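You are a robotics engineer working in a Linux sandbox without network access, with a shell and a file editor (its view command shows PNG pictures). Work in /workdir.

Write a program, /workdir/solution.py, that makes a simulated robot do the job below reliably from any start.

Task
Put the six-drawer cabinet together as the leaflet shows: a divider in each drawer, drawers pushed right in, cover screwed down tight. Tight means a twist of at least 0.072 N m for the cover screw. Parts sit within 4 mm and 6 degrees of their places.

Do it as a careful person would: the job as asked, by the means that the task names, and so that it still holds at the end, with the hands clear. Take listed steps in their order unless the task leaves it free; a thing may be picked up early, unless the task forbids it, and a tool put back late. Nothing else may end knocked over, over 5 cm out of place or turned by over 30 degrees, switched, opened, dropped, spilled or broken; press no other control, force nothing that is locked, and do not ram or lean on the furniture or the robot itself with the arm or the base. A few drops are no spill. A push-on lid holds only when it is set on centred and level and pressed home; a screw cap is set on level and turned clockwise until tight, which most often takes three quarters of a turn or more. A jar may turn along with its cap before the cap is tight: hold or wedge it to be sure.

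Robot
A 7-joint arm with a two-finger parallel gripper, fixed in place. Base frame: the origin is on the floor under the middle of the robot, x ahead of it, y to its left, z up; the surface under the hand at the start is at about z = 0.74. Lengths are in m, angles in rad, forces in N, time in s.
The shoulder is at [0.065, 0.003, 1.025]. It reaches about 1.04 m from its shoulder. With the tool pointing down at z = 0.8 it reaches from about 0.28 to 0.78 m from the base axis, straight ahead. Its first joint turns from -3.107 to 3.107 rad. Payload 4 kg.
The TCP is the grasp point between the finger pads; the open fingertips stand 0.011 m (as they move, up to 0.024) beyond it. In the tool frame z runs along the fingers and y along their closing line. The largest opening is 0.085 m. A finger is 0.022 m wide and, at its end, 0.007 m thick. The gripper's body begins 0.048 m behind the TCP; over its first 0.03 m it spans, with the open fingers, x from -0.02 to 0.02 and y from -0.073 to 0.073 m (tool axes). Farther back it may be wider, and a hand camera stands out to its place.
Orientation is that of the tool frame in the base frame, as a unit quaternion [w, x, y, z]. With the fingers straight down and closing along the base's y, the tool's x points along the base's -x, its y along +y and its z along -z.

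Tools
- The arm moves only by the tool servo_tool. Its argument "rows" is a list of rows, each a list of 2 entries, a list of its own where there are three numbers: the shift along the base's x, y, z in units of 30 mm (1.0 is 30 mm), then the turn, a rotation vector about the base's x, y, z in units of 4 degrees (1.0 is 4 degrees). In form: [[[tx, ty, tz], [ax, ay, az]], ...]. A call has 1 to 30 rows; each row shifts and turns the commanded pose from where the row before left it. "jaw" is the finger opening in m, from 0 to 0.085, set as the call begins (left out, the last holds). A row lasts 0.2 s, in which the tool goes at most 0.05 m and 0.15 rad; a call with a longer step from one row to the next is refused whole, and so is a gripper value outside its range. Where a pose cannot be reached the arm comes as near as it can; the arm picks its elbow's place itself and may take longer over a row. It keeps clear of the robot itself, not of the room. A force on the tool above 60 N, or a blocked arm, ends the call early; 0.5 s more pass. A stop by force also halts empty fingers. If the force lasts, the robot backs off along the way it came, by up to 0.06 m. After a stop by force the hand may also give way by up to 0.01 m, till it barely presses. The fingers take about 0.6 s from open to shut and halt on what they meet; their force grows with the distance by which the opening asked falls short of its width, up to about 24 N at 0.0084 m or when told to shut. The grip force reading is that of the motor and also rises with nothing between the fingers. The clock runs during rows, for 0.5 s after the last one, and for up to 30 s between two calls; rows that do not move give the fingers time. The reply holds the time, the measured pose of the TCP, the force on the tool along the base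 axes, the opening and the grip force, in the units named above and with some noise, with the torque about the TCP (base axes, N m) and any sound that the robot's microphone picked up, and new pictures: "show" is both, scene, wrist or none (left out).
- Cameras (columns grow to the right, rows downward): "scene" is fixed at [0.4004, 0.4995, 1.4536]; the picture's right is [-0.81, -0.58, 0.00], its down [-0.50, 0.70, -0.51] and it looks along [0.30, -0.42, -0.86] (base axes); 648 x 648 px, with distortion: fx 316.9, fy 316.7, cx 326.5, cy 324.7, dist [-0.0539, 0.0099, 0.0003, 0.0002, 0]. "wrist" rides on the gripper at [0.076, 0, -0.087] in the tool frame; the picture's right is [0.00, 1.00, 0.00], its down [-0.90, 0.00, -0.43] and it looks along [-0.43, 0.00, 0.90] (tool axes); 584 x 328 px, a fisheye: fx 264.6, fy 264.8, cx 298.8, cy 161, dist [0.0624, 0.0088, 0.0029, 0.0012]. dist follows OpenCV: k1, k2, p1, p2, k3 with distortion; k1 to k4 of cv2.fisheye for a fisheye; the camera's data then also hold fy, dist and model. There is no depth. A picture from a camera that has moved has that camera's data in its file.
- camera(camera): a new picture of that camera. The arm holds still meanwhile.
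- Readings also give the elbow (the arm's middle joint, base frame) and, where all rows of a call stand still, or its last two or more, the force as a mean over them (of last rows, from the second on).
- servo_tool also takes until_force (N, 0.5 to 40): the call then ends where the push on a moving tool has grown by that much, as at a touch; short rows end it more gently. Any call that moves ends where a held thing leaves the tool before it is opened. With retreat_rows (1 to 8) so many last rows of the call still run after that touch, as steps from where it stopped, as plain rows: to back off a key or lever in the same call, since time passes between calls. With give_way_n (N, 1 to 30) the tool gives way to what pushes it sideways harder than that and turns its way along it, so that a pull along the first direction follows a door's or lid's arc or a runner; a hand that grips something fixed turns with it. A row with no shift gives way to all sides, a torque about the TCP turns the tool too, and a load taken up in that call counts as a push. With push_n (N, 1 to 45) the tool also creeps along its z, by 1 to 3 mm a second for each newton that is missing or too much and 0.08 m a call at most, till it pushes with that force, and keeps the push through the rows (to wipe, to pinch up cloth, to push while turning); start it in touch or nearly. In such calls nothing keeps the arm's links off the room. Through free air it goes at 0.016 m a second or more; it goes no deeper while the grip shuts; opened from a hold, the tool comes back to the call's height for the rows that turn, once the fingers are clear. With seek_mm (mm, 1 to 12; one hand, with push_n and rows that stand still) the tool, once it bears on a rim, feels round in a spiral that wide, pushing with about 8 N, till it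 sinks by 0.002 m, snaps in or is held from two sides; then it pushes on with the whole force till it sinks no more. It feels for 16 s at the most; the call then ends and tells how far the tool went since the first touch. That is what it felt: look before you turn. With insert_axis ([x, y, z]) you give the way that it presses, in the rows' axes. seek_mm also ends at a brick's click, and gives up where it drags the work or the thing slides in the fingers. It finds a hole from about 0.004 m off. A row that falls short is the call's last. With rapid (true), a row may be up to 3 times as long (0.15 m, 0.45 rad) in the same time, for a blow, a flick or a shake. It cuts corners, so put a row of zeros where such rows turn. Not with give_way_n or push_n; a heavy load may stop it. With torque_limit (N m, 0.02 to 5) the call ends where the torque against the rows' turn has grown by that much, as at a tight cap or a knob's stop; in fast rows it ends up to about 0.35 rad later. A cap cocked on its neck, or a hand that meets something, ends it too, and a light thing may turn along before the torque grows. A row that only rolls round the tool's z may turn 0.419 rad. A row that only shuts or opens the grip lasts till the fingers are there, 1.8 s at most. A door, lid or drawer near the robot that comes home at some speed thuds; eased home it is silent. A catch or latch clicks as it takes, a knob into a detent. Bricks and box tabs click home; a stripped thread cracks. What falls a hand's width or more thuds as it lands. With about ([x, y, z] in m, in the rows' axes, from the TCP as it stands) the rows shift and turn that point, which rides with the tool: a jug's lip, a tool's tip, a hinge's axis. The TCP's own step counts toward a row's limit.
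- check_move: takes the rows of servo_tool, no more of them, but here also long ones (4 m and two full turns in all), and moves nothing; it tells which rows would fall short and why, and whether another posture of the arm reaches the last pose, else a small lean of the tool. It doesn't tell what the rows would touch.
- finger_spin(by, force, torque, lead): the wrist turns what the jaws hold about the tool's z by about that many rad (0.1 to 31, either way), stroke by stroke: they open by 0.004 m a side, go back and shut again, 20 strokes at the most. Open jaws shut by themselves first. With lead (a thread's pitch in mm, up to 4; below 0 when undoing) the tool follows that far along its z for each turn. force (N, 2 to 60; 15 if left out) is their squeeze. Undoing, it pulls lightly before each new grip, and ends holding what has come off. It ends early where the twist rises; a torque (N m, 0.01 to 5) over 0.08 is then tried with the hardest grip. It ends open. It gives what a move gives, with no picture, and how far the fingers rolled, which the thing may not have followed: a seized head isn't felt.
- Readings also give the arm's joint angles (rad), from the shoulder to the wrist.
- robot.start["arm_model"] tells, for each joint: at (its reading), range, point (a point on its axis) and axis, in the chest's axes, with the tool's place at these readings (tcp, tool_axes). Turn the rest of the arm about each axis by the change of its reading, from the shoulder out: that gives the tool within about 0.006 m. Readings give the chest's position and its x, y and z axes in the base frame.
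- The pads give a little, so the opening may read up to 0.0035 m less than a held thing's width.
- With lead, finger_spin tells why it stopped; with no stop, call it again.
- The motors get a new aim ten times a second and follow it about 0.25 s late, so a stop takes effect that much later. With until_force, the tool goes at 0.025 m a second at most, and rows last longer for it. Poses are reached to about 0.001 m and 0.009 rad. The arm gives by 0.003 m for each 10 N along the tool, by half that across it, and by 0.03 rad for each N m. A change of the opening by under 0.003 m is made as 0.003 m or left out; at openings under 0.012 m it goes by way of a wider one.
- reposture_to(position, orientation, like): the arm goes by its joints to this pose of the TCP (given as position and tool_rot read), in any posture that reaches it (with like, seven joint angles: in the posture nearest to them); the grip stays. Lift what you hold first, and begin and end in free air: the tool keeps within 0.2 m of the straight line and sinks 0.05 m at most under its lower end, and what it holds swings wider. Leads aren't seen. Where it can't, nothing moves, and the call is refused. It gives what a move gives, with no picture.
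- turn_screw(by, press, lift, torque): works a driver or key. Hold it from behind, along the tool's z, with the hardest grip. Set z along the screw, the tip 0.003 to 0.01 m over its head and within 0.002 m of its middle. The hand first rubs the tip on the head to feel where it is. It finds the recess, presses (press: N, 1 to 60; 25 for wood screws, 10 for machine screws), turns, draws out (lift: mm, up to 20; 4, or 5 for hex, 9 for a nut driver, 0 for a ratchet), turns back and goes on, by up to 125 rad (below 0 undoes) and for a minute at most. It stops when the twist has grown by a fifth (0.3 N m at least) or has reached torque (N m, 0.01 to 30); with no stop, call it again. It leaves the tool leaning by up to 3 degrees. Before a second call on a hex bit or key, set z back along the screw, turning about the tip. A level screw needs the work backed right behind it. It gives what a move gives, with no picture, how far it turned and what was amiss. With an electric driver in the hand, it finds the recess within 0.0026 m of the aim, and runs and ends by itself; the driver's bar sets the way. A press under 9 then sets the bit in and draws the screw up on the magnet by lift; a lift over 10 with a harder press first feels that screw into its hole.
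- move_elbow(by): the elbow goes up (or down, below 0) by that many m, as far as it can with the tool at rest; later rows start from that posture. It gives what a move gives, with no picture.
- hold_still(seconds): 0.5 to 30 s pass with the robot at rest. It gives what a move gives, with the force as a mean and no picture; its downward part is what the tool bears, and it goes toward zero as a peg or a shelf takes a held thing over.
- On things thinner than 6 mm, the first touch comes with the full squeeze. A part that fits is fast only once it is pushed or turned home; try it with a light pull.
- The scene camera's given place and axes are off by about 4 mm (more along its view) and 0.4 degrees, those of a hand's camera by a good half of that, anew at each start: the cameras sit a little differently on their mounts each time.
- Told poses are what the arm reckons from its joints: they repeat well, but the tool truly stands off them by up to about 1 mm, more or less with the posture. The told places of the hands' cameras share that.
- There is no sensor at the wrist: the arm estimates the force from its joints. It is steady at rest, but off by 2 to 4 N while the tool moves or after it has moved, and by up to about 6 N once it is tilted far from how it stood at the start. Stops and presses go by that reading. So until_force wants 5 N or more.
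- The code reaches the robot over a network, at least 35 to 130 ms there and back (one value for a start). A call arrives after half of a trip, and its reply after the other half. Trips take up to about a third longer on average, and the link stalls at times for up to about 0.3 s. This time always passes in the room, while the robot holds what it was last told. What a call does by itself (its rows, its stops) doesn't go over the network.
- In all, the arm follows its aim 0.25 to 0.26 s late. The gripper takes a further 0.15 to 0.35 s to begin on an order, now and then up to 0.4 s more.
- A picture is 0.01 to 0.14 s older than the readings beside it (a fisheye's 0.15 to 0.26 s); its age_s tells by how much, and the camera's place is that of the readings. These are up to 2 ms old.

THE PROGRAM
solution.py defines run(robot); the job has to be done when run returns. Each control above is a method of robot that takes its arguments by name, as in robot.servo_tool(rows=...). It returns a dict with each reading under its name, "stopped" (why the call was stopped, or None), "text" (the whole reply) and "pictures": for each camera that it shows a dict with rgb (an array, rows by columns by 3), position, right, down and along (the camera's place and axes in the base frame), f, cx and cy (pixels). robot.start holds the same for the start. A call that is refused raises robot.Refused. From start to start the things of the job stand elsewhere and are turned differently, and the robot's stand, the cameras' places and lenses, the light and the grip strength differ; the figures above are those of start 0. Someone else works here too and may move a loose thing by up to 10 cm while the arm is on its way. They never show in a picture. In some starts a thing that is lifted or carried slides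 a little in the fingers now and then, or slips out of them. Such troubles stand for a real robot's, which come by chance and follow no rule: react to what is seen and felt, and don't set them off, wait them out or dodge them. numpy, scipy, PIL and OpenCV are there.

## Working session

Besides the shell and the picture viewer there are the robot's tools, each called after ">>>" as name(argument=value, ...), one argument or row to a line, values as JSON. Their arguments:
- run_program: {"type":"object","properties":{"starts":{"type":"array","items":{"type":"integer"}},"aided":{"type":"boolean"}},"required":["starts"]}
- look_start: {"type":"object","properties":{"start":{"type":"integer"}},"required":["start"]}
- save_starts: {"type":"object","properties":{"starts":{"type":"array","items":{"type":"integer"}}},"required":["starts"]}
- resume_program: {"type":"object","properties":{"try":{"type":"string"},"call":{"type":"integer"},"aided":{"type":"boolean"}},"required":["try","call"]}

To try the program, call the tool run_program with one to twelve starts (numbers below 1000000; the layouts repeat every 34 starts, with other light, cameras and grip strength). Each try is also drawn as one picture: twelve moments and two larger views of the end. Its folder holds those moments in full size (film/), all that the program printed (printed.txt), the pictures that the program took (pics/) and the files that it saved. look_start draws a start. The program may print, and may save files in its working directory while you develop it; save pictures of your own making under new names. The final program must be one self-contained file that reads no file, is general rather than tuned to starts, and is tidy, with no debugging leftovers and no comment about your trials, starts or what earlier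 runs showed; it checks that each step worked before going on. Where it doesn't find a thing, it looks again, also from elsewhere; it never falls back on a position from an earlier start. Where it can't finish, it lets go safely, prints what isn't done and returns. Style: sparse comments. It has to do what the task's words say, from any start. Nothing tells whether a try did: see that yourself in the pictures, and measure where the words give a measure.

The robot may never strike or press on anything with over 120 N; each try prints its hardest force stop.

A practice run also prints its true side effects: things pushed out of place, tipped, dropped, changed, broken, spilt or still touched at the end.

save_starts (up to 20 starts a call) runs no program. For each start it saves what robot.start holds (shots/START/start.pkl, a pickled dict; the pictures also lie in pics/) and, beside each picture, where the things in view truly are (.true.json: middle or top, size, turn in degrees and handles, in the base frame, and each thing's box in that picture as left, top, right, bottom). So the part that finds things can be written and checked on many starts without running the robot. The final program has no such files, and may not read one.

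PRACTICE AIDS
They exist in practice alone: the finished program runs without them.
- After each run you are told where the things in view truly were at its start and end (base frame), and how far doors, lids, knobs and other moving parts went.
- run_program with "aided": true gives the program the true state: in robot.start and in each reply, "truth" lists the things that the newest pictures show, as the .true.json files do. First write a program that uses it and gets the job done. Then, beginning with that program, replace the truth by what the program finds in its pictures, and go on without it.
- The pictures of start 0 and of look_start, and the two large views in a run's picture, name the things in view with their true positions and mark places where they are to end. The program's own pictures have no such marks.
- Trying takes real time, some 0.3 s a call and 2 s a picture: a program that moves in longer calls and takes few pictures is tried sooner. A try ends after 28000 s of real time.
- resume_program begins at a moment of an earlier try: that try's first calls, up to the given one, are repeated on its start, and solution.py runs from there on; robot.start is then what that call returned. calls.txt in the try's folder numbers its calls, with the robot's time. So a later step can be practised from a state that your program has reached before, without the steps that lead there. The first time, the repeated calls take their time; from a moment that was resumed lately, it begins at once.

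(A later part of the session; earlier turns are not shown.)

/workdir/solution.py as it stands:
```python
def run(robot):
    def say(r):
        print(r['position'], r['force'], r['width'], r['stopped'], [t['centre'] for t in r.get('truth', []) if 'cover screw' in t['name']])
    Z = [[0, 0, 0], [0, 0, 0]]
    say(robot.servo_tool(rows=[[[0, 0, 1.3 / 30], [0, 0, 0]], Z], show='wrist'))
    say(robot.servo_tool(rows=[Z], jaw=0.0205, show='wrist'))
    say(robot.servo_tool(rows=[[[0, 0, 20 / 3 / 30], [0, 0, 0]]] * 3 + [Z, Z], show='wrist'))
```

```bash
cd /workdir && cat dev/mk.py | cut -c1-260; sed -n '/def push_in/,/def standing_out/p' v/final_040.py | head -24; cat runs/061_start64/printed.txt | head -2
```

```text
# mk.py run call main.py -> dev/res.py : embeds the last snapshot before the call
import sys,pickle,base64,zlib,glob,numpy as np
run,call=sys.argv[1],int(sys.argv[2])
LOG=pickle.load(open(f'/workdir/runs/{run}/log.pkl','rb'))
S=[e for e in LOG if e[0]=='snap' and e[1]<=call][-1]; print('snap at',S[1]); S=S[2]
st=pickle.load(open('/workdir/shots/%d/start.pkl'%(int(run.split('start')[1])%34),'rb'))
S['start']={k:st[k] for k in ('arm_model','chest axes','chest position')}
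open('/workdir/dev/res.py','w').write('import base64,zlib\nSTATE=pickle.loads(zlib.decompress(base64.b64decode(%r)))\n'%base64.b64encode(zlib.compress(pickle.dumps(S)))
 +"def restored(robot):\n    robot.start=dict(STATE['start'],**robot.start); return unsnap(robot,STATE)\n"+open(sys.argv[3]).read())
    def push_in(self, drawer):
        """Pushes a drawer in by its knob with shut fingers."""
        home = inv(self.frame.pose) @ drawer.pose
        start, home[1, 3] = home[1, 3], DRAWER_HOME + 0.001
        knob = shift(0, -0.063, 0.006)
        ways = [(lean / 50, Grip(knob @ turn(x=lean * DEG) @ flat(0, -0.011, 0, yaw * DEG) @ DOWN, 0, 0), None)
                for lean in (0, 10, 20, 30) for yaw in (90, 270)]
        cost, grip, _ = self.choose(drawer, self.frame.pose @ shift(y=start - home[1, 3] - 0.008) @ home, ways)
        if cost < 3:
            before, goal = (self.frame.pose @ shift(y=y) @ home @ grip.pose for y in (start - home[1, 3] - 0.008, 0))
            self.go(*self.route(before @ shift(z=-0.055)), jaw=0)
            self.go(before, pace=0.005, until_force=8)
            self.move(goal, pace=0.002, rest=1, until_force=7)
            self.go(before, before @ shift(z=-0.055), pace=0.01)

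    def inspect(self, drawers):
        """Looks a row over before it is covered: dividers in place, drawers right in."""
        for _ in range(3):
            views = self.eyes_on(drawers[1].centre, 0.22)
            self.measure(self.frame, views[-1], slack(5, 5, 0.5, rz=3))
            for drawer in drawers:
                for part in drawer.family():
                    doubt = slack(1.5, 12, 0, rz=2) if part is drawer else slack(1, 1, 0, rz=1)
                    T, share, _ = fit(part.shape, part.pose, views, doubt, others=self.near(part))
[0.3835, 0.1285, 0.8584] [1.1, -0.2, 3.4] 0.0089 None [[0.37, 0.127, 0.834]]
[0.3835, 0.1284, 0.8583] [0.9, -0.4, 2.5] 0.0201 None [[0.369, 0.128, 0.832]]
```

```bash
cd /workdir; ls; cat build.sh; wc -l src/*
```

```text
build.sh
dev
pics
runs
shots
solution.py
src
start0
v
#!/bin/bash
# build.sh final | dev [extra.py]
cd /workdir
if [ "$1" = final ]; then cat src/*.py > solution.py; else (cat src/*.py; echo "VERBOSE = ${V:-0}"; cat dev/wrap.py $2) > solution.py; fi
python -c "import ast;ast.parse(open('solution.py').read())" && wc -l solution.py
   203 src/a_geom.py
   156 src/b_arm.py
   226 src/c_parts.py
   454 src/d_sight.py
   128 src/e_map.py
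   699 src/f_cell.py
   315 src/g_job.py
  2181 total
```

```bash
cd /workdir; cat src/g_job.py | head -420
```

```text
# ---------------------------------------------------------------- the job

class Job(Bench):
    def __init__(self, robot):
        super().__init__(robot)
        self.step, self.due, self.hauls = 'finding the parts', None, 0
        self.screw, self.tight, self.blanks, self.searches = Part('screw'), [], [], 0

    def recover(self, trouble):
        """Frees the hand, finds out how things stand, and sets fallen parts right."""
        if self.held and self.held.kind.holder and self.origin:
            self.put_back()
        elif self.held:
            self.lay_down()
        elif self.arm.tool[2, 3] < self.height + 0.15:
            self.move(self.arm.within_reach(self.arm.aim @ shift(z=-0.04)), pace=0.01)
        for screw in self.named('screw'):
            if not screw.fitted:
                screw.rest_on(None)
                self.parts.remove(screw)
        if not isinstance(trouble, Slid):
            self.survey()
        if self.due:
            self.adopt(*self.due)
        for part in sorted(self.parts, key=lambda part: -part.centre[2]):
            self.tidy(part)

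    def adopt(self, part, base, seat):
        """Counts a part as fitted if it has dropped right into the seat that it was bound for."""
        place = base.pose @ seat
        if part.fallen and {part, base} <= set(self.parts) and part.shape.apart(place, part.pose) < 0.0028:
            halves = [np.eye(4)] + [ABOUT] * part.kind.even
            if part.kind.holder or any(gap(place @ half, part.pose)[1] < 0.1 for half in halves):
                part.fallen = False
                part.move_to(place)
                part.rest_on(base)

    def bring_frame(self):
        """Moves the empty frame nearer if the arm would not reach all over it."""
        if self.hauls < 3 and not self.frame.load and not self.roomy(self.frame.pose, 0.012):
            self.hauls += 1
            self.fetch(self.frame, lambda T: 0 if self.roomy(T, 0.025) else 1 if self.roomy(T, 0.015) else np.inf)

    def pick(self, loose, base, seats):
        """Takes the handiest of the loose parts so that it can go to one of the seats on the base; gives that seat."""
        ways = self.ways_to(loose[0], [base.pose @ seat for seat in seats])
        ways = [(cost, grip, inv(base.pose) @ end) for cost, grip, end in ways]
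        for _ in range(3 * bool(ways)):
            cost, grip, seat, part = min(((*self.choose(part, part.pose, ways), part) for part in loose),
                                         key=lambda option: (option[0], self.arm.kin.polar(option[3].centre)[0]))
            if cost < 3:
                self.take(part, grip)
                return seat
            if part.shape is not SCREW:
                self.survey()
            least = min([way[0] for way in ways if way[1].suits(part.kind.stances[0][0], 0)], default=0)
            self.fetch(part, lambda place: 3 * (self.choose(part, place, ways)[0] - least))
        raise Mishap('the %s cannot be taken' % loose[0].name)

    def install(self, name, base, meant, depth, push=0):
        for part in base.load:
            if part.name == name and gap(base.pose @ meant, part.pose)[0] < 0.025:
                return part
        self.step = 'fitting a %s into the %s' % (name, base.name)
        loose = [part for part in self.named(name) if not part.fitted]
        if not loose or base not in self.parts:
            raise Mishap('no %s is to be seen' % (base.name if loose else name))
        self.bring_frame()
        seat = self.pick(loose, base, [meant] + [meant @ ABOUT] * KINDS[name].even)
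        part = self.held
        self.due = (part, base, shift(y=push) @ meant) if part.shape is not COVER else None
        (self.hook_in if part.shape is PANEL else self.insert)(base, seat, depth)
        if push:
            home = base.pose @ shift(y=push + OVERTRAVEL, z=0.0005) @ seat
            self.move(self.tool_for(home), pace=0.002, rest=1, until_force=6)
        self.release(base)
        part.move_to(base.pose @ shift(y=push) @ meant)
        view = self.look(shift(z=0.05) @ self.arm.aim, pace=0.015)
        self.measure(base, view, slack(2, 2, 0.5, rz=1.5))
        if self.refine(part, view, slack(1.5, 3, 0, rz=1.5)) < 0.35:
            self.lose(part, 'does not sit right')
        return part

    def check_panel(self, panel):
        """Looks at the panel from its sides: from above, one that stands high looks much the same."""
        views = self.eyes_on(panel.centre + 0.03 * UP, 0.22, 3)
        self.measure(self.frame, views[-1], slack(5, 5, 0.5, rz=3))
        T, share, _ = fit(PANEL, panel.pose, views, slack(1, 1.5, 10, 1, 5, 0.5), others=self.near(panel))
        if share < 0.45 or PANEL.apart(T, panel.pose) > 0.005:
            self.lose(panel, 'does not sit right')

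    def fill(self, name, base, floor):
        """Fits a row of drawers, each right back to the panel, and then their dividers."""
        y = DRAWER_HOME - (inv(self.frame.pose) @ base.pose)[1, 3]
        drawers = [self.install(name, base, shift(x, y - 0.0042, floor), 0.034, 0.0042) for x in BAYS]
        for drawer in drawers:
            self.install('divider', drawer, shift(z=0.0033), 0.0287)
        return drawers

    def push_in(self, drawer):
        """Takes a drawer by its front wall again and pushes it home."""
        cost, grip, _ = self.choose(drawer, drawer.pose, [(grip.cost, grip, None) for grip in drawer.kind.grips])
        if cost < 3:
            start, way = drawer.pose @ grip.pose, self.standing_out(drawer) + OVERTRAVEL
            self.go(*self.route(self.arm.within_reach(start @ shift(z=-0.055))), jaw=grip.opening)
            self.go(start @ shift(z=-0.025), start, pace=0.005, until_force=8)
            self.arm.open(0)
            self.move(pose(way * self.frame.pose[:3, 1]) @ self.arm.aim, pace=0.002, rest=1, until_force=7)
            self.arm.open(grip.opening)
            self.back_off()

    def standing_out(self, drawer):
        return DRAWER_HOME - (inv(self.frame.pose) @ drawer.pose)[1, 3]

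    def inspect(self, drawers):
        """Looks a row over before it is covered: dividers in place, drawers right in."""
        for leeway in (0.0017, 0.0022, 0.003):
            views = self.eyes_on(drawers[1].centre, 0.22)
            self.measure(self.frame, views[-1], slack(5, 5, 0.5, rz=3))
            for drawer in drawers:
                for part in drawer.family():
                    doubt = slack(1.5, 12, 0, rz=2) if part is drawer else slack(1, 1, 0, rz=1)
                    T, share, _ = fit(part.shape, part.pose, views, doubt, others=self.near(part))
                    if share < 0.35:
                        self.lose(part, 'is out of its place')
                    part.move_to(T)
            out = [drawer for drawer in drawers if self.standing_out(drawer) > leeway]
            if not out:
                return
            for drawer in out:
                self.push_in(drawer)
        raise Mishap('a drawer does not go right in')

    def find_screw(self):
        """The pose of a loose screw and its holder: one that stands in the rack, or else one that lies somewhere."""
        for rack in self.named('rack'):
            views = self.eyes_on(apply(rack.pose, (0, 0.127, 0.02)), 0.18)
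            self.measure(rack, views[-1], slack(5, 5, 0.5, rz=3))
            for x in (-0.018, 0.018):
                T, share = screw_in_hole(views, rack.pose @ shift(x, 0.127, 0.0062))
                top = apply(T, [(0.002 * np.cos(a), 0.002 * np.sin(a), 0.0175) for a in range(6)])
                if share > 0.35 and np.mean([view.colours(top, self.tone) != COLOURS.index('wood') for view in views]) > 0.7:
                    return T, rack
        self.survey()
        taken = np.any([footprint(part.shape, part.pose, 0.003) for part in self.parts], 0)
        specks = self.plan.specks('table', 0, taken | ~self.workplace(0.16))
        for part in self.parts:
            if part.name in TOPS:
                z = part.pose[2, 3] + TOPS[part.name] - self.height
                plain = footprint(part.shape, part.pose)
                if part.shape is COVER:
                    face, handle = (footprint(Shape([[-x, x, -y, y, 0, 9]]), part.pose) for x, y in ((86, 54), (58, 12)))
                    plain = face & ~handle
                specks += [(0.6 * clarity, spot) for clarity, spot in self.plan.specks(part.kind.colour, z, ~plain)]
        specks.sort(key=lambda speck: -speck[0] / (1 + sum(np.linalg.norm(speck[1] - old) < 0.01 for old in self.blanks)))
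        for _, spot in specks[:6]:
            T = screw_near(self.eyes_on(spot, 0.16), spot, self.tone, self.parts)
            if T is not None:
                return T, None
            self.blanks.append(spot)
        self.searches += 1
        if self.searches % 3 == 0:
            # It may lie where the cabinet hides the table.
            behind = self.frame.centre + 0.1 * unit((self.frame.centre - self.arm.kin.shoulder) * [1, 1, 0])
            self.slide(lambda: -10 * np.linalg.norm(self.frame.centre - behind))
        raise Mishap('no screw is to be seen')

    def feel_in(self, cover, seat):
        """Taps the held screw on the cover till its tip sinks into the hole."""
        def over(rise, x=0.0, y=0.0):
            return self.tool_for(cover.pose @ shift(x, y, rise) @ seat)

        screw = self.held
        view = self.look(*self.route(over(0.03)))
        self.measure_held(view)
        self.measure(cover, view, slack(5, 5, 0.5, rz=3))
        # The first tap, beside the hole, tells how far the tip stands out.
        spiral = [0.4 * np.sqrt(i) * np.array([np.cos(2.4 * i), np.sin(2.4 * i)]) for i in range(16)]
        offsets = [(0, 7), (0, 0), (0, 0)] + spiral
        rise = 0.006
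        for tap, (x, y) in enumerate(np.array(offsets) * MM):
            aim = over(rise, x, y) if rise > 0 else over(rise, 0.7 * x, 0.7 * y)
            self.go(shift(z=max(0, aim[2, 3] - self.arm.aim[2, 3])) @ self.arm.aim, aim, pace=0.005)
            if tap:
                self.arm.settle(aim, [self.hold[:3, 3]], 0.3 * MM)
            self.move(shift(z=-rise - 0.0085) @ self.arm.aim, pace=0.001, until_force=5)
            sunk = (cover.pose @ seat)[2, 3] - screw.pose[2, 3]
            if not tap and abs(sunk) > 0.005:
                raise Mishap('the screw has shifted in the fingers')
            if sunk > 0.0053:
                return
            # Part way down, the tip stands on the frame beside the thread.
            rise = -0.0025 if tap and sunk > 0.0028 else 0.0016
            if rise > 0 and (not tap or abs(sunk) > 0.001):
                view = self.look()
                self.measure(cover, view, slack(2, 2, 0.3, rz=1))
                sight = screw.pose[:3, 3] - view.camera[:3, 3]
                T = pose(sight * sunk / sight[2]) @ screw.pose
                pivot = flat(*T[:3, 3], np.arctan2(sight[1], sight[0]))
                T, share, _ = fit(SCREW, T, [view], slack(2.5, 1, 0, 1.5, 5), pivot)
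                if share < 0.3:
                    raise Mishap('the screw has shifted in the fingers')
                self.hold = inv(view.tool) @ T
        raise Mishap('the screw does not go in')

    def over_hole(self, cover, hole, rise, swing):
        at = apply(cover.pose, hole[:3, 3])
        return tool_pose(at + rise * UP, np.pi + self.arm.kin.polar(at)[1] + swing * DEG)

    def head_height(self, cover, hole, swings):
        """How high a screw's head tops the cover at this hole, seen from these sides; None if there is none."""
        views = []
        for swing in swings:
            goal = self.arm.within_reach(self.over_hole(cover, hole, 0.045, swing))
            view = self.look(*(self.route(goal) if gap(goal, self.arm.aim)[0] > 0.05 else [goal]), jaw=0.03)
            self.measure(cover, view, slack(3, 3, 0.3, rz=1.5))
            view.camera, view.tool = inv(cover.pose @ hole) @ view.camera, inv(cover.pose @ hole) @ view.tool
            views.append(view)
        T, share, _ = fit(HEAD, shift(z=0.007), views, slack(1.5, 1.5, 5))
        return T[2, 3] if share > 0.45 else None

    def spin(self, cover, hole, rise, **how):
        """Turns the screw with the fingertips so high over the cover; tells whether its twist stopped them."""
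        goal = self.over_hole(cover, hole, rise + fingertip(0.0085), -60)
        self.go(shift(z=0.012) @ goal, jaw=0.02)
        self.go(shift(z=0.002) @ goal, pace=0.003, until_force=8)
        self.arm.settle(shift(z=0.002) @ goal, [fingertip(0.0085) * UP], 0.35 * MM)
        self.move(shift(z=goal[2, 3] - self.arm.tool[2, 3]) @ self.arm.aim, pace=0.001, until_force=6)
        stop = self.arm.note(self.robot.finger_spin(**how))['stopped'] or ''
        self.go(shift(z=0.015) @ self.arm.aim, pace=0.008, jaw=0.02)
        if 'nothing' in stop:
            raise Mishap('the fingers have missed the screw')
        return 'twist' in stop or 'too hard' in stop

    def tighten(self, screw, cover, hole):
        """Spins the screw down till its head bears on the cover and the hardest grip has twice failed to turn it on."""
        firm = 0
        for _ in range(14):
            height = self.head_height(cover, hole, (80, -80)) or self.head_height(cover, hole, (-40, 30, 110))
            if not height:
                self.lose(screw, 'does not stand in its hole')
            if height > 0.0065:
                self.spin(cover, hole, height - 0.005, by=15, lead=0.7, torque=0.1)
            else:
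                stuck = self.spin(cover, hole, 0.0005, by=15 if height > 0.0037 else 7, lead=0.05, torque=0.2, force=60)
                firm += height < (0.005 if stuck else 0.0037)
            if firm == 2:
                return
        raise Mishap('the screw does not get tight')

    def screw_in(self, cover, hole):
        self.step = 'screwing the cover down'
        screw = next((part for part in cover.load if gap(part.pose, cover.pose @ hole)[0] < 0.025), None)
        if not screw:
            screw, (place, holder) = self.screw, self.find_screw()
            screw.pose, screw.fallen = place, False
            screw.rest_on(holder)
            self.parts.append(screw)
            self.feel_in(cover, self.pick([screw], cover, [hole @ turn(z=yaw * DEG) for yaw in range(0, 360, 20)]))
            self.release(cover)
            screw.pose, self.screw = cover.pose @ hole @ shift(z=-0.009), Part('screw')
            self.go(shift(z=0.02) @ self.arm.aim, pace=0.008)
        if screw not in self.tight:
            self.tighten(screw, cover, hole)
            self.tight.append(screw)

    def assemble(self):
        """Does the leaflet's steps in their order, passing over those that are done."""
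        panel = self.install('back panel', self.frame, shift(0, 0.0515, 0.0156), 0.0724)
        if self.frame.load == [panel]:
            self.check_panel(panel)
        base, floor = self.frame, 0.0156
        for drawer, lid, seat, depth in [('blue drawer', 'shelf', shift(0, -0.0025, 0.0498), 0.0382),
                                         ('yellow drawer', 'cover', shift(z=0.086), 0.004)]:
            if not any(part.fitted for part in self.named(lid)):
                self.inspect(self.fill(drawer, base, floor))
            base, floor = self.install(lid, self.frame, seat, depth), 0.0035
        holes = [shift(x, 0, 0.007) for x in (-0.094, 0.094)]
        for hole in sorted(holes, key=lambda hole: -self.arm.kin.polar((base.pose @ hole)[:3, 3])[0]):
            self.screw_in(base, hole)

    def work(self):
        """Assembles, putting things right after each mishap, for as long as it gets on; gives the mishap that ended it."""
        trouble, most, patience = None, -1, 0
        while True:
            try:
                self.recover(trouble)
                return self.assemble()
            except Exception as mishap:
                trouble = mishap.with_traceback(None)
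            done = sum(part.fitted for part in self.parts) + len(self.tight)
            most, patience = (done, 25) if done > most else (most, patience - 1)
            if not patience:
                return trouble

    def withdraw(self):
        """Lets go of anything still held and takes the hand clear."""
        for step in (lambda: self.held and self.lay_down(),
                     lambda: self.go(*self.route(self.eye_on(np.r_[0.45, 0, self.height], 0.45))[:-1], jaw=0.05)):
            try:
                step()
            except (Mishap, self.robot.Refused) as mishap:
                print('Could not withdraw in good order: %s.' % mishap)


def run(robot):
    job = Job(robot)
    trouble = job.work()
    job.withdraw()
    if trouble:
        print('Not done: %s and the steps after it; %s.' % (job.step, trouble))
    else:
        print('The cabinet is assembled.')
```

```bash
cd /workdir; sed -n 1,360p src/f_cell.py
```

```text
# ---------------------------------------------------------------- looking, taking and putting

class Mishap(Exception):
    """A step did not go as meant."""


class Slid(Mishap):
    """A part is not held as planned, but nothing else is amiss."""


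def handful(ways, count, *ranks):
    """The cheapest ways whose grips suit a stance of each rank: so many, no two of one sort, or else all."""
    sorts = {}
    for way in sorted(ways, key=lambda way: way[0]):
        sort = way[1].sort if count else way[1]
        if sort not in sorts and all(any(way[1].suits(stance, 0) for stance in stances) for stances in ranks):
            sorts[sort] = way
    return list(sorts.values())[:count]


class Bench:
    """The arm with its camera, and what is known of the things on the table."""

    def __init__(self, robot):
        self.robot, self.arm = robot, Arm(robot)
        self.mount, self.height = MOUNT, 0.74
        self.tone, self.plan, self.room, self.clutter, self.fixtures = None, None, None, None, None
        self.offsets = itertools.cycle((0, 9, -9))
        self.frame, rack, stand = Part('frame'), Part('rack'), Part('stand')
        self.kit = [self.frame, Part('cover')] + [Part(colour + ' drawer') for colour in ('blue', 'yellow') for _ in BAYS]
        self.kit += [rack, stand, Part('shelf'), Part('back panel', shift(z=0.005), stand)]
        self.kit += [Part('divider', shift(0, y * MM, 0.005), rack) for y in SLOTS]
        self.parts, self.worked = [], np.zeros((0, 1, 2), np.int32)
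        self.held, self.hold, self.grip, self.span, self.origin = None, None, None, None, None

    def named(self, name):
        return [part for part in self.parts if part.name == name]

    def near(self, part):
        return [other for other in self.parts if other is not part and np.linalg.norm(other.centre - part.centre) < 0.3]

    def move(self, *goals, **options):
        arrived = self.arm.move(*goals, **options)
        part = self.held
        if part:
            part.move_to(self.arm.tool @ self.hold)
            if self.arm.width < 0.4 * self.span:
                self.held = None
                self.lose(part, 'has slipped out')
        return arrived

    def lose(self, part, why):
        part.rest_on(None)
        part.fallen = True
        raise Mishap('the %s %s' % (part.name, why))

    def go(self, *goals, **options):
        if not self.move(*goals, **options):
            why = self.arm.stopped
            self.move(*self.arm.way_back(), pace=0.02)
            raise Mishap('the arm was stopped: %s' % why)

    def look(self, *goals, **options):
        self.go(*goals, rest=2, show='wrist', **options)
        return self.view()

    def view(self):
        return View(self.arm.reply, self.mount)

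    def route(self, goal):
        """A way over everything on the table; a held part goes no higher than that needs."""
        if not self.held:
            return self.arm.route(goal, lambda T: self.height + 0.22 - T[2, 3])
        points = np.r_[hand(self.grip.width)[1][::5], apply(self.hold, self.held.shape.points[::5])]
        top = max(apply(part.pose, part.shape.corners)[:, 2].max() for part in self.parts if part is not self.held)

        def rise(T):
            need = max(top, self.height + 0.09) + 0.022 - apply(T, points)[:, 2].min()
            while self.clutter.query(apply(shift(z=max(0, need)) @ T, points), distance_upper_bound=0.02)[0].min() < 1:
                need = max(0, need) + 0.02
            return need

        return self.arm.route(goal, rise)

    def camera_at(self, at, yaw, pitch):
        R = turn(z=yaw) @ turn(y=pitch * DEG) @ DOWN
        return self.arm.within_reach(pose(at - R[:3, :3] @ MOUNT[:3, 3]) @ R)

    def eye_on(self, point, distance, swing=0, pitch=20, above=-8):
        """A tool pose that shows a point so many degrees above the picture's middle, swung from the easiest side."""
        yaw = np.pi + self.arm.kin.polar(point)[1] + swing * DEG
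        along = (turn(z=yaw) @ turn(y=(pitch + above) * DEG) @ DOWN @ MOUNT)[:3, 2]
        T = self.camera_at(point - distance * along, yaw, pitch)
        return T if pitch <= 0 or self.arm.kin.strain(T) < 0.9 else self.eye_on(point, distance, swing, pitch - 5, above)

    def scan(self):
        """Pictures of the whole table from high up, each time from other places."""
        views, offset = [], next(self.offsets)
        for bearing, radius, pitch in [(-35, 0.54, 30), (-10, 0.58, 35), (15, 0.58, 35), (38, 0.6, 37), (60, 0.54, 28),
                                       (65, 0.38, 16), (35, 0.48, 22), (20, 0.36, 15), (0, 0.48, 22), (-25, 0.38, 16)]:
            bearing = (bearing + offset) * DEG
            at = np.r_[self.arm.kin.shoulder[:2] + radius * np.array([np.cos(bearing), np.sin(bearing)]), self.height + 0.4]
            goal = self.camera_at(at, np.pi + bearing, pitch)
            if not views:
                self.straighten(goal)
            views.append(self.look(goal, jaw=0.085))
        if self.tone is None:
            self.tone = table_tone(views)
        self.plan = Plan(views, self.height, self.tone)

    def straighten(self, goal):
        """Goes to a high pose and brings the elbow up there."""
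        if self.arm.tool[2, 3] < self.height + 0.28:
            self.go(*self.route(goal))
        if np.abs(self.arm.joints - self.arm.kin.joints(self.arm.tool))[[0, 2]].max() > 0.5:
            self.arm.reposture(goal)

    def spot(self, shape, T, doubt):
        """Fits a standing shape to the pictures of the plan that show most of it; gives its pose and a score."""
        corners = apply(T, shape.corners)
        views = sorted(self.plan.views, key=lambda view: (-view.shows(corners, self.parts).sum(), gap(view.camera, T)[0]))
        T, share, _ = fit(shape, T, views[:4], doubt, others=self.parts)
        return T, share * min(1, 0.3 + self.plan.bare_round(shape, T))

    def find(self, part):
        """Looks in the plan for a part, with what it bears: first where it was, then wherever its colours show."""
        kind, shape = part.kind, part.whole()
        size, middle = kind.foot[:2, 1] - kind.foot[:2, 0], kind.foot[:2].mean(1)
        T, score = self.spot(shape, part.pose, slack(5, 5, 0, rz=3)) if part.pose[2, 3] else (None, 0)
        if score < 0.42:
            for place in self.plan.oblongs({rider.kind.colour for rider in part.family()}, kind.levels, size, 6):
                if any(other.shape.covers(apply(inv(other.pose), place[None, :3, 3]))[0] for other in self.parts):
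                    continue
                for along, half in itertools.product((0, -0.022, 0.022), [np.eye(4)] + [ABOUT] * (kind.shape is RACK)):
                    if score < 0.52 or half is ABOUT and not along:
                        guess = place @ half @ shift(*np.eye(2)[size.argmax()] * along - middle)
                        T, score = max((T, score), self.spot(shape, guess, slack(14, 14, 0, rz=8)), key=lambda r: r[1])
                if score > 0.52:
                    break
            if score > 0.3 and kind.shape in (FRAME, DRAWER) and facing(shape, T, self.plan.views, self.parts) < 0:
                T = T @ ABOUT
        if score > 0.33:
            # A long part looks much the same one bay or slot along.
            step = np.eye(2)[size.argmax()] * (0.057 if kind.shape is SHELF else 0.034)
            beside = [self.spot(shape, T @ shift(*way * step), slack(*3 + 250 * step, 0, rz=2)) for way in (-1, 1)]
            T, score = max([(T, score)] + [(place, merit - 0.04) for place, merit in beside], key=lambda r: r[1])
            part.move_to(T)
            self.parts += part.family()
        return score

    def examine(self, part, spot, far_views=()):
        """Looks closely for a part that may lie anyhow near a spot; tells whether it is there."""
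        self.parts = [other for other in self.parts if other not in part.family()]
        views = self.eyes_on(spot, 0.13 + np.linalg.norm(part.shape.high - part.shape.low) * 0.8, 4)
        T, merit = locate(part, views, list(far_views), spot, self.plan, self.parts)
        if merit < 0.5:
            return False
        centre = pose(apply(T, part.shape.centre))
        level = nudge(T, np.r_[0, 0, 0, np.cross(T[:3, :3] @ np.round(T[2, :3]), UP)], centre)
        level = shift(z=self.height - apply(level, part.shape.corners)[:, 2].min()) @ level
        part.fallen = True
        if np.abs(T[2, :3]).max() > 0.98 and np.abs(apply(level - T, part.shape.corners)).max() < 2 * MM:
            T = fit(part.shape, level, views, slack(1.5, 1.5, 0, rz=2), centre, self.parts)[0]
            part.fallen = bool(part.kind.holder) or T[2, 2] < 0.9
        for holder in self.named(part.kind.holder):
            along = apply(inv(holder.pose), centre[:3, 3])[0]
            for seat in (holder.pose @ shift(along) @ seat for seat in SEATS[holder.name]):
                if abs(along) < 0.02 and part.shape.apart(seat, T) < 0.004:
                    T, part.fallen = seat, False
                    part.rest_on(holder)
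        part.move_to(T)
        self.parts += part.family()
        return True

    def hunt(self, part):
        self.parts = [other for other in self.parts if other not in part.family()]
        self.clutter = self.plan.clutter(self.parts)
        spots = list(self.plan.strays(part, self.parts, self.fixtures or cKDTree([UP]), self.workplace(0.14))[:3])
        if part.fallen:
            spots.insert(1, np.r_[part.centre[:2], self.height + 0.03])
        return any(self.examine(part, spot, self.plan.views) for spot in spots)

    def workplace(self, margin):
        """The cells within the margin of the area where parts have stood."""
        for part in self.parts:
            corners = (apply(part.pose, part.shape.corners)[:, :2] - GRID[0, 0]) / CELL
            self.worked = cv2.convexHull(np.concatenate([self.worked, np.int32(corners[:, None, ::-1])]))
        if not len(self.worked):
            raise Mishap('no part is to be seen')
        outside = cv2.fillConvexPoly(np.ones(GRID.shape[:2], np.uint8), self.worked, 0)
        return cv2.distanceTransform(outside, cv2.DIST_L2, 5) < margin / CELL

    def survey(self):
        """Locates all parts anew, and calibrates the camera on them whenever the frame has a new place."""
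        self.scan()
        fallen = [part for part in self.kit if part.fallen]
        standing = [part for part in self.kit if not part.base and not part.fallen]
        self.parts = [part for part in self.parts if part.root() not in fallen]
        fallen = [part for part in fallen if self.hunt(part)]
        before, self.parts = self.frame.pose, [part for root in fallen for part in root.family()]
        for part in standing:
            self.find(part)
        if self.frame in self.parts and gap(before, self.frame.pose)[0] > 0.01:
            close = [self.look(*self.route(self.eye_on(self.frame.centre, 0.27, swing, pitch)))
                     for swing, pitch in ((-110, 10), (-40, 25), (40, 25), (110, 10))]
            self.mount, self.height = calibrate(self.plan.views + close, self.parts, self.mount, self.height)
            for part in self.parts:
                if part.shape in (FRAME, DRAWER) and part in standing:
                    views = close if part is self.frame else close + self.plan.views
                    if facing(part.whole(), part.pose, views, self.near(part)) < 0:
                        part.move_to(part.pose @ ABOUT)
            self.plan = Plan(self.plan.views, self.height, self.tone)
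            for part in standing:
                if part not in self.parts:
                    self.find(part)
        self.room = ndimage.binary_dilation(self.plan.top, iterations=10) & self.workplace(0.25) | self.workplace(0.1)
        self.room |= np.linalg.norm(GRID - self.arm.kin.shoulder[:2], axis=2) < 0.4
        for part in standing:
            if part not in self.parts and part.kind.grips:
                self.hunt(part)
        self.clutter = self.plan.clutter(self.parts)
        self.fixtures = self.fixtures or self.clutter

    def clash(self, T, width, part=None):
        """How much the hand at this pose would run into parts other than this one, or into space not seen to be free."""
        points = apply(T, hand(width)[1])
        hits, close = sum((contacts(other.shape, inv(other.pose) @ T, width, (-0.8 * MM, 2.5 * MM)) for other in self.parts
                           if other is not part and np.linalg.norm(other.centre - T[:3, 3]) < 0.4), np.zeros(2))
        hits += np.sum((points[:, 2] < self.height - MM) | ~self.room[cells_under(points)])
        unknown = np.sum(self.clutter.query(points, distance_upper_bound=0.012)[0] < 1)
        return (3 * (hits > 0) + 0.05 * hits + 0.5 * (close > 0) + min(0.02 * close, 0.5)
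                + 0.7 * (unknown > 0) + 0.02 * unknown)

    def strain(self, T):
        return max(self.arm.kin.strain(T), self.arm.kin.strain(shift(z=0.06) @ T))

    def roll(self, T):
        return abs(self.arm.kin.joints(T)[6])

    def eyes_on(self, point, distance, count=2):
        """Clear pictures of a point from different sides, as near as there is room."""
        options, chosen = [], []
        for far, swing, pitch in itertools.product((0, 0.04, 0.08, 0.13), range(-135, 136, 45), (-35, -12, 10)):
            T = self.eye_on(point, distance + far, swing, pitch, 9)
            eye = apply(T, self.mount[:3, 3])
            hidden = any(hides(part.shape.boxes, apply(inv(part.pose), eye), apply(inv(part.pose), [point + 0.005 * UP]))[0]
                         for part in self.parts if part.shape is not SCREW)
            clash = self.clash(shift(z=-0.015) @ T, 0.05)
            cost = 10 * far + 2 * self.arm.kin.strain(T) ** 2 + 2 * hidden + 2 * clash
            right, down, ahead = apply(inv(T @ self.mount), point)
            framed = abs(right) < 0.8 * ahead and abs(down + 0.1 * ahead) < 0.35 * ahead
            if framed and self.arm.kin.strain(T) < 1 and clash < 3:
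                options.append((cost + abs(pitch) / 80, unit(eye - point), T))
        if not options:
            raise Mishap('there is no room to look closely')
        while len(chosen) < count:
            chosen.append(min(options, key=lambda option: option[0]
                              - 3 * min([np.linalg.norm(option[1] - other[1]) for other in chosen], default=0)))
        tour = sorted((option[2] for option in chosen), key=self.arm.kin.winding)
        return [self.look(*self.route(T), jaw=0.05) for T in tour]

    def ways_to(self, part, seats):
        """The grips that can bring a part to one of its seats, as (cost, grip, seat)."""
        ways = []
        for grip in part.kind.grips:
            costs = []
            for seat in seats:
                end = seat @ grip.pose
                if part.shape is SCREW:
                    extra = self.clash(end, grip.opening, part)
                else:
                    # From over a side wall the camera would not see into the cabinet.
                    extra = 0.5 * (abs(apply(inv(self.frame.pose) @ end, MOUNT[:3, 3])[0]) > 0.1)
                if self.strain(end) <= 1:
                    costs.append((self.strain(end) + extra + grip.cost + 0.05 * self.roll(end), grip, seat))
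            ways += sorted(costs, key=lambda way: way[0])[:1]
        return ways

    def choose(self, part, place, ways):
        """The cheapest of the ways for a part that has this pose."""
        options = []
        for cost, grip, end in ways:
            start = place @ grip.pose
            if grip.suits(place, self.height) and self.strain(start) <= 1:
                options.append((cost + self.strain(start) + 0.05 * self.roll(start), grip, end))
        best = np.inf, None, None
        for cost, grip, end in sorted(options, key=lambda option: option[0]):
            if cost < best[0]:
                start = place @ grip.pose
                cost += max(self.clash(T, grip.opening, part)
                            for T in (start, start @ shift(z=-0.055), shift(z=0.05) @ start))
                best = min(best, (cost, grip, end), key=lambda option: option[0])
        return best

    def measure(self, part, view, doubt):
        """Fits a standing part to a picture, first as one with all that it is joined to."""
        root = part.root()
        others = [other for other in self.near(root) if other.root() is not root]
        if root.shape is SCREW and not view.shows(root.centre[None], others)[0]:
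            return
        if root.shape is SCREW and abs(root.pose[2, 2]) < 0.5 and doubt[0] > 2 * MM:
            doubt = slack(1.5, 1.5, 0, rz=3)
            spot = np.r_[root.centre[:2], root.pose[2, 3] - LYING[2, 3]]
            guesses = root.pose, lying_screw([view], spot, self.tone, others)[0]
            root.move_to(max(guesses, key=lambda T: fit(SCREW, T, [view], doubt, pose(apply(T, SCREW.centre)), others)[1]))
        guesses = [root.pose @ shift(x) for x in (BAYS if root.shape is SHELF else [0])]
        fits = [fit(root.whole(), T, [view], doubt, pose(apply(T, root.shape.centre)), others) for T in guesses]
        T, share, count = max(fits, key=lambda r: r[1])
        if share < 0.35 or count < 12:
            root.misses += 1
            if root.misses % 2 == 0 and (root.kind.grips or root.shape is STAND and root.load):
                self.lose((root.load or [root])[0], 'is not where it was')
            raise Mishap('the %s is not where it was' % root.name)
        root.move_to(T)
        if root.load:
            self.refine(part, view, slack(1, 1, 0, rz=0.7))

    def refine(self, part, view, doubt):
        T, share, count = fit(part.shape, part.pose, [view], doubt, others=self.near(part))
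        if share > 0.4 and count > 15:
            part.move_to(T)
        return share

    def measure_held(self, view, ends=True):
        part, grip = self.held, self.grip
        pivot, edge_on = view.tool @ shift(z=fingertip(grip.width) - 0.008), part.kind.holder and grip.width < 0.004
        if grip.sort and (edge_on or part.shape is SCREW):
            return
        T, others = view.tool @ self.hold, self.near(part)
        if edge_on:
            T, share, count = fit(part.shape, T, [view], slack(0, 1, 0, 0.3, 0, 0.8), pivot, others)
        elif part.shape is SCREW:
            close, wide = (fit(SCREW, T, [view], slack(x, 0.7, 0.5, 1.5, 3), pivot, others) for x in (1.5, 5))
            T, share, count = wide if wide[1] > close[1] + 0.15 else close
        else:
            T, share, count = fit_held(part.shape, T, view, pivot, others)
        if share < 0.3 and count > 12:
            raise Mishap('the %s is not in the hand as meant' % part.name)
        if edge_on and ends:
            end = plate_end(part, T, view, self.tone)
            if abs(end + (grip.pose @ self.hold)[0, 3] * (part.shape is PANEL)) > 2.3 * MM:
                raise Slid('the %s has slid in the fingers' % part.name)
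            T = T @ shift(end * (part.shape is PANEL))
        self.hold = inv(view.tool) @ T
        part.move_to(T)

    def sight(self, part, grip):
        """Goes over a part and makes sure of its pose from there."""
        aside = 0.03 if part.kind.holder and part.base else 0
        if aside and part.shape is PANEL:
            views = self.eyes_on(part.centre, 0.22, 3)
            self.measure(part.base, views[-1], slack(7, 7, 0.5, rz=3))
            part.move_to(fit(PANEL, part.pose, views, slack(12, 1, 0, 1.5, 0, 1), others=self.near(part))[0])
        above = self.arm.within_reach(part.pose @ grip.pose @ shift(0, aside, -0.055))
        view = self.look(*self.route(above), jaw=grip.opening)
        if part.fallen:
            self.refine(part, view, slack(0.5, 0.5, 0.5, 0.3, 0.3, 0.3))
            return
```

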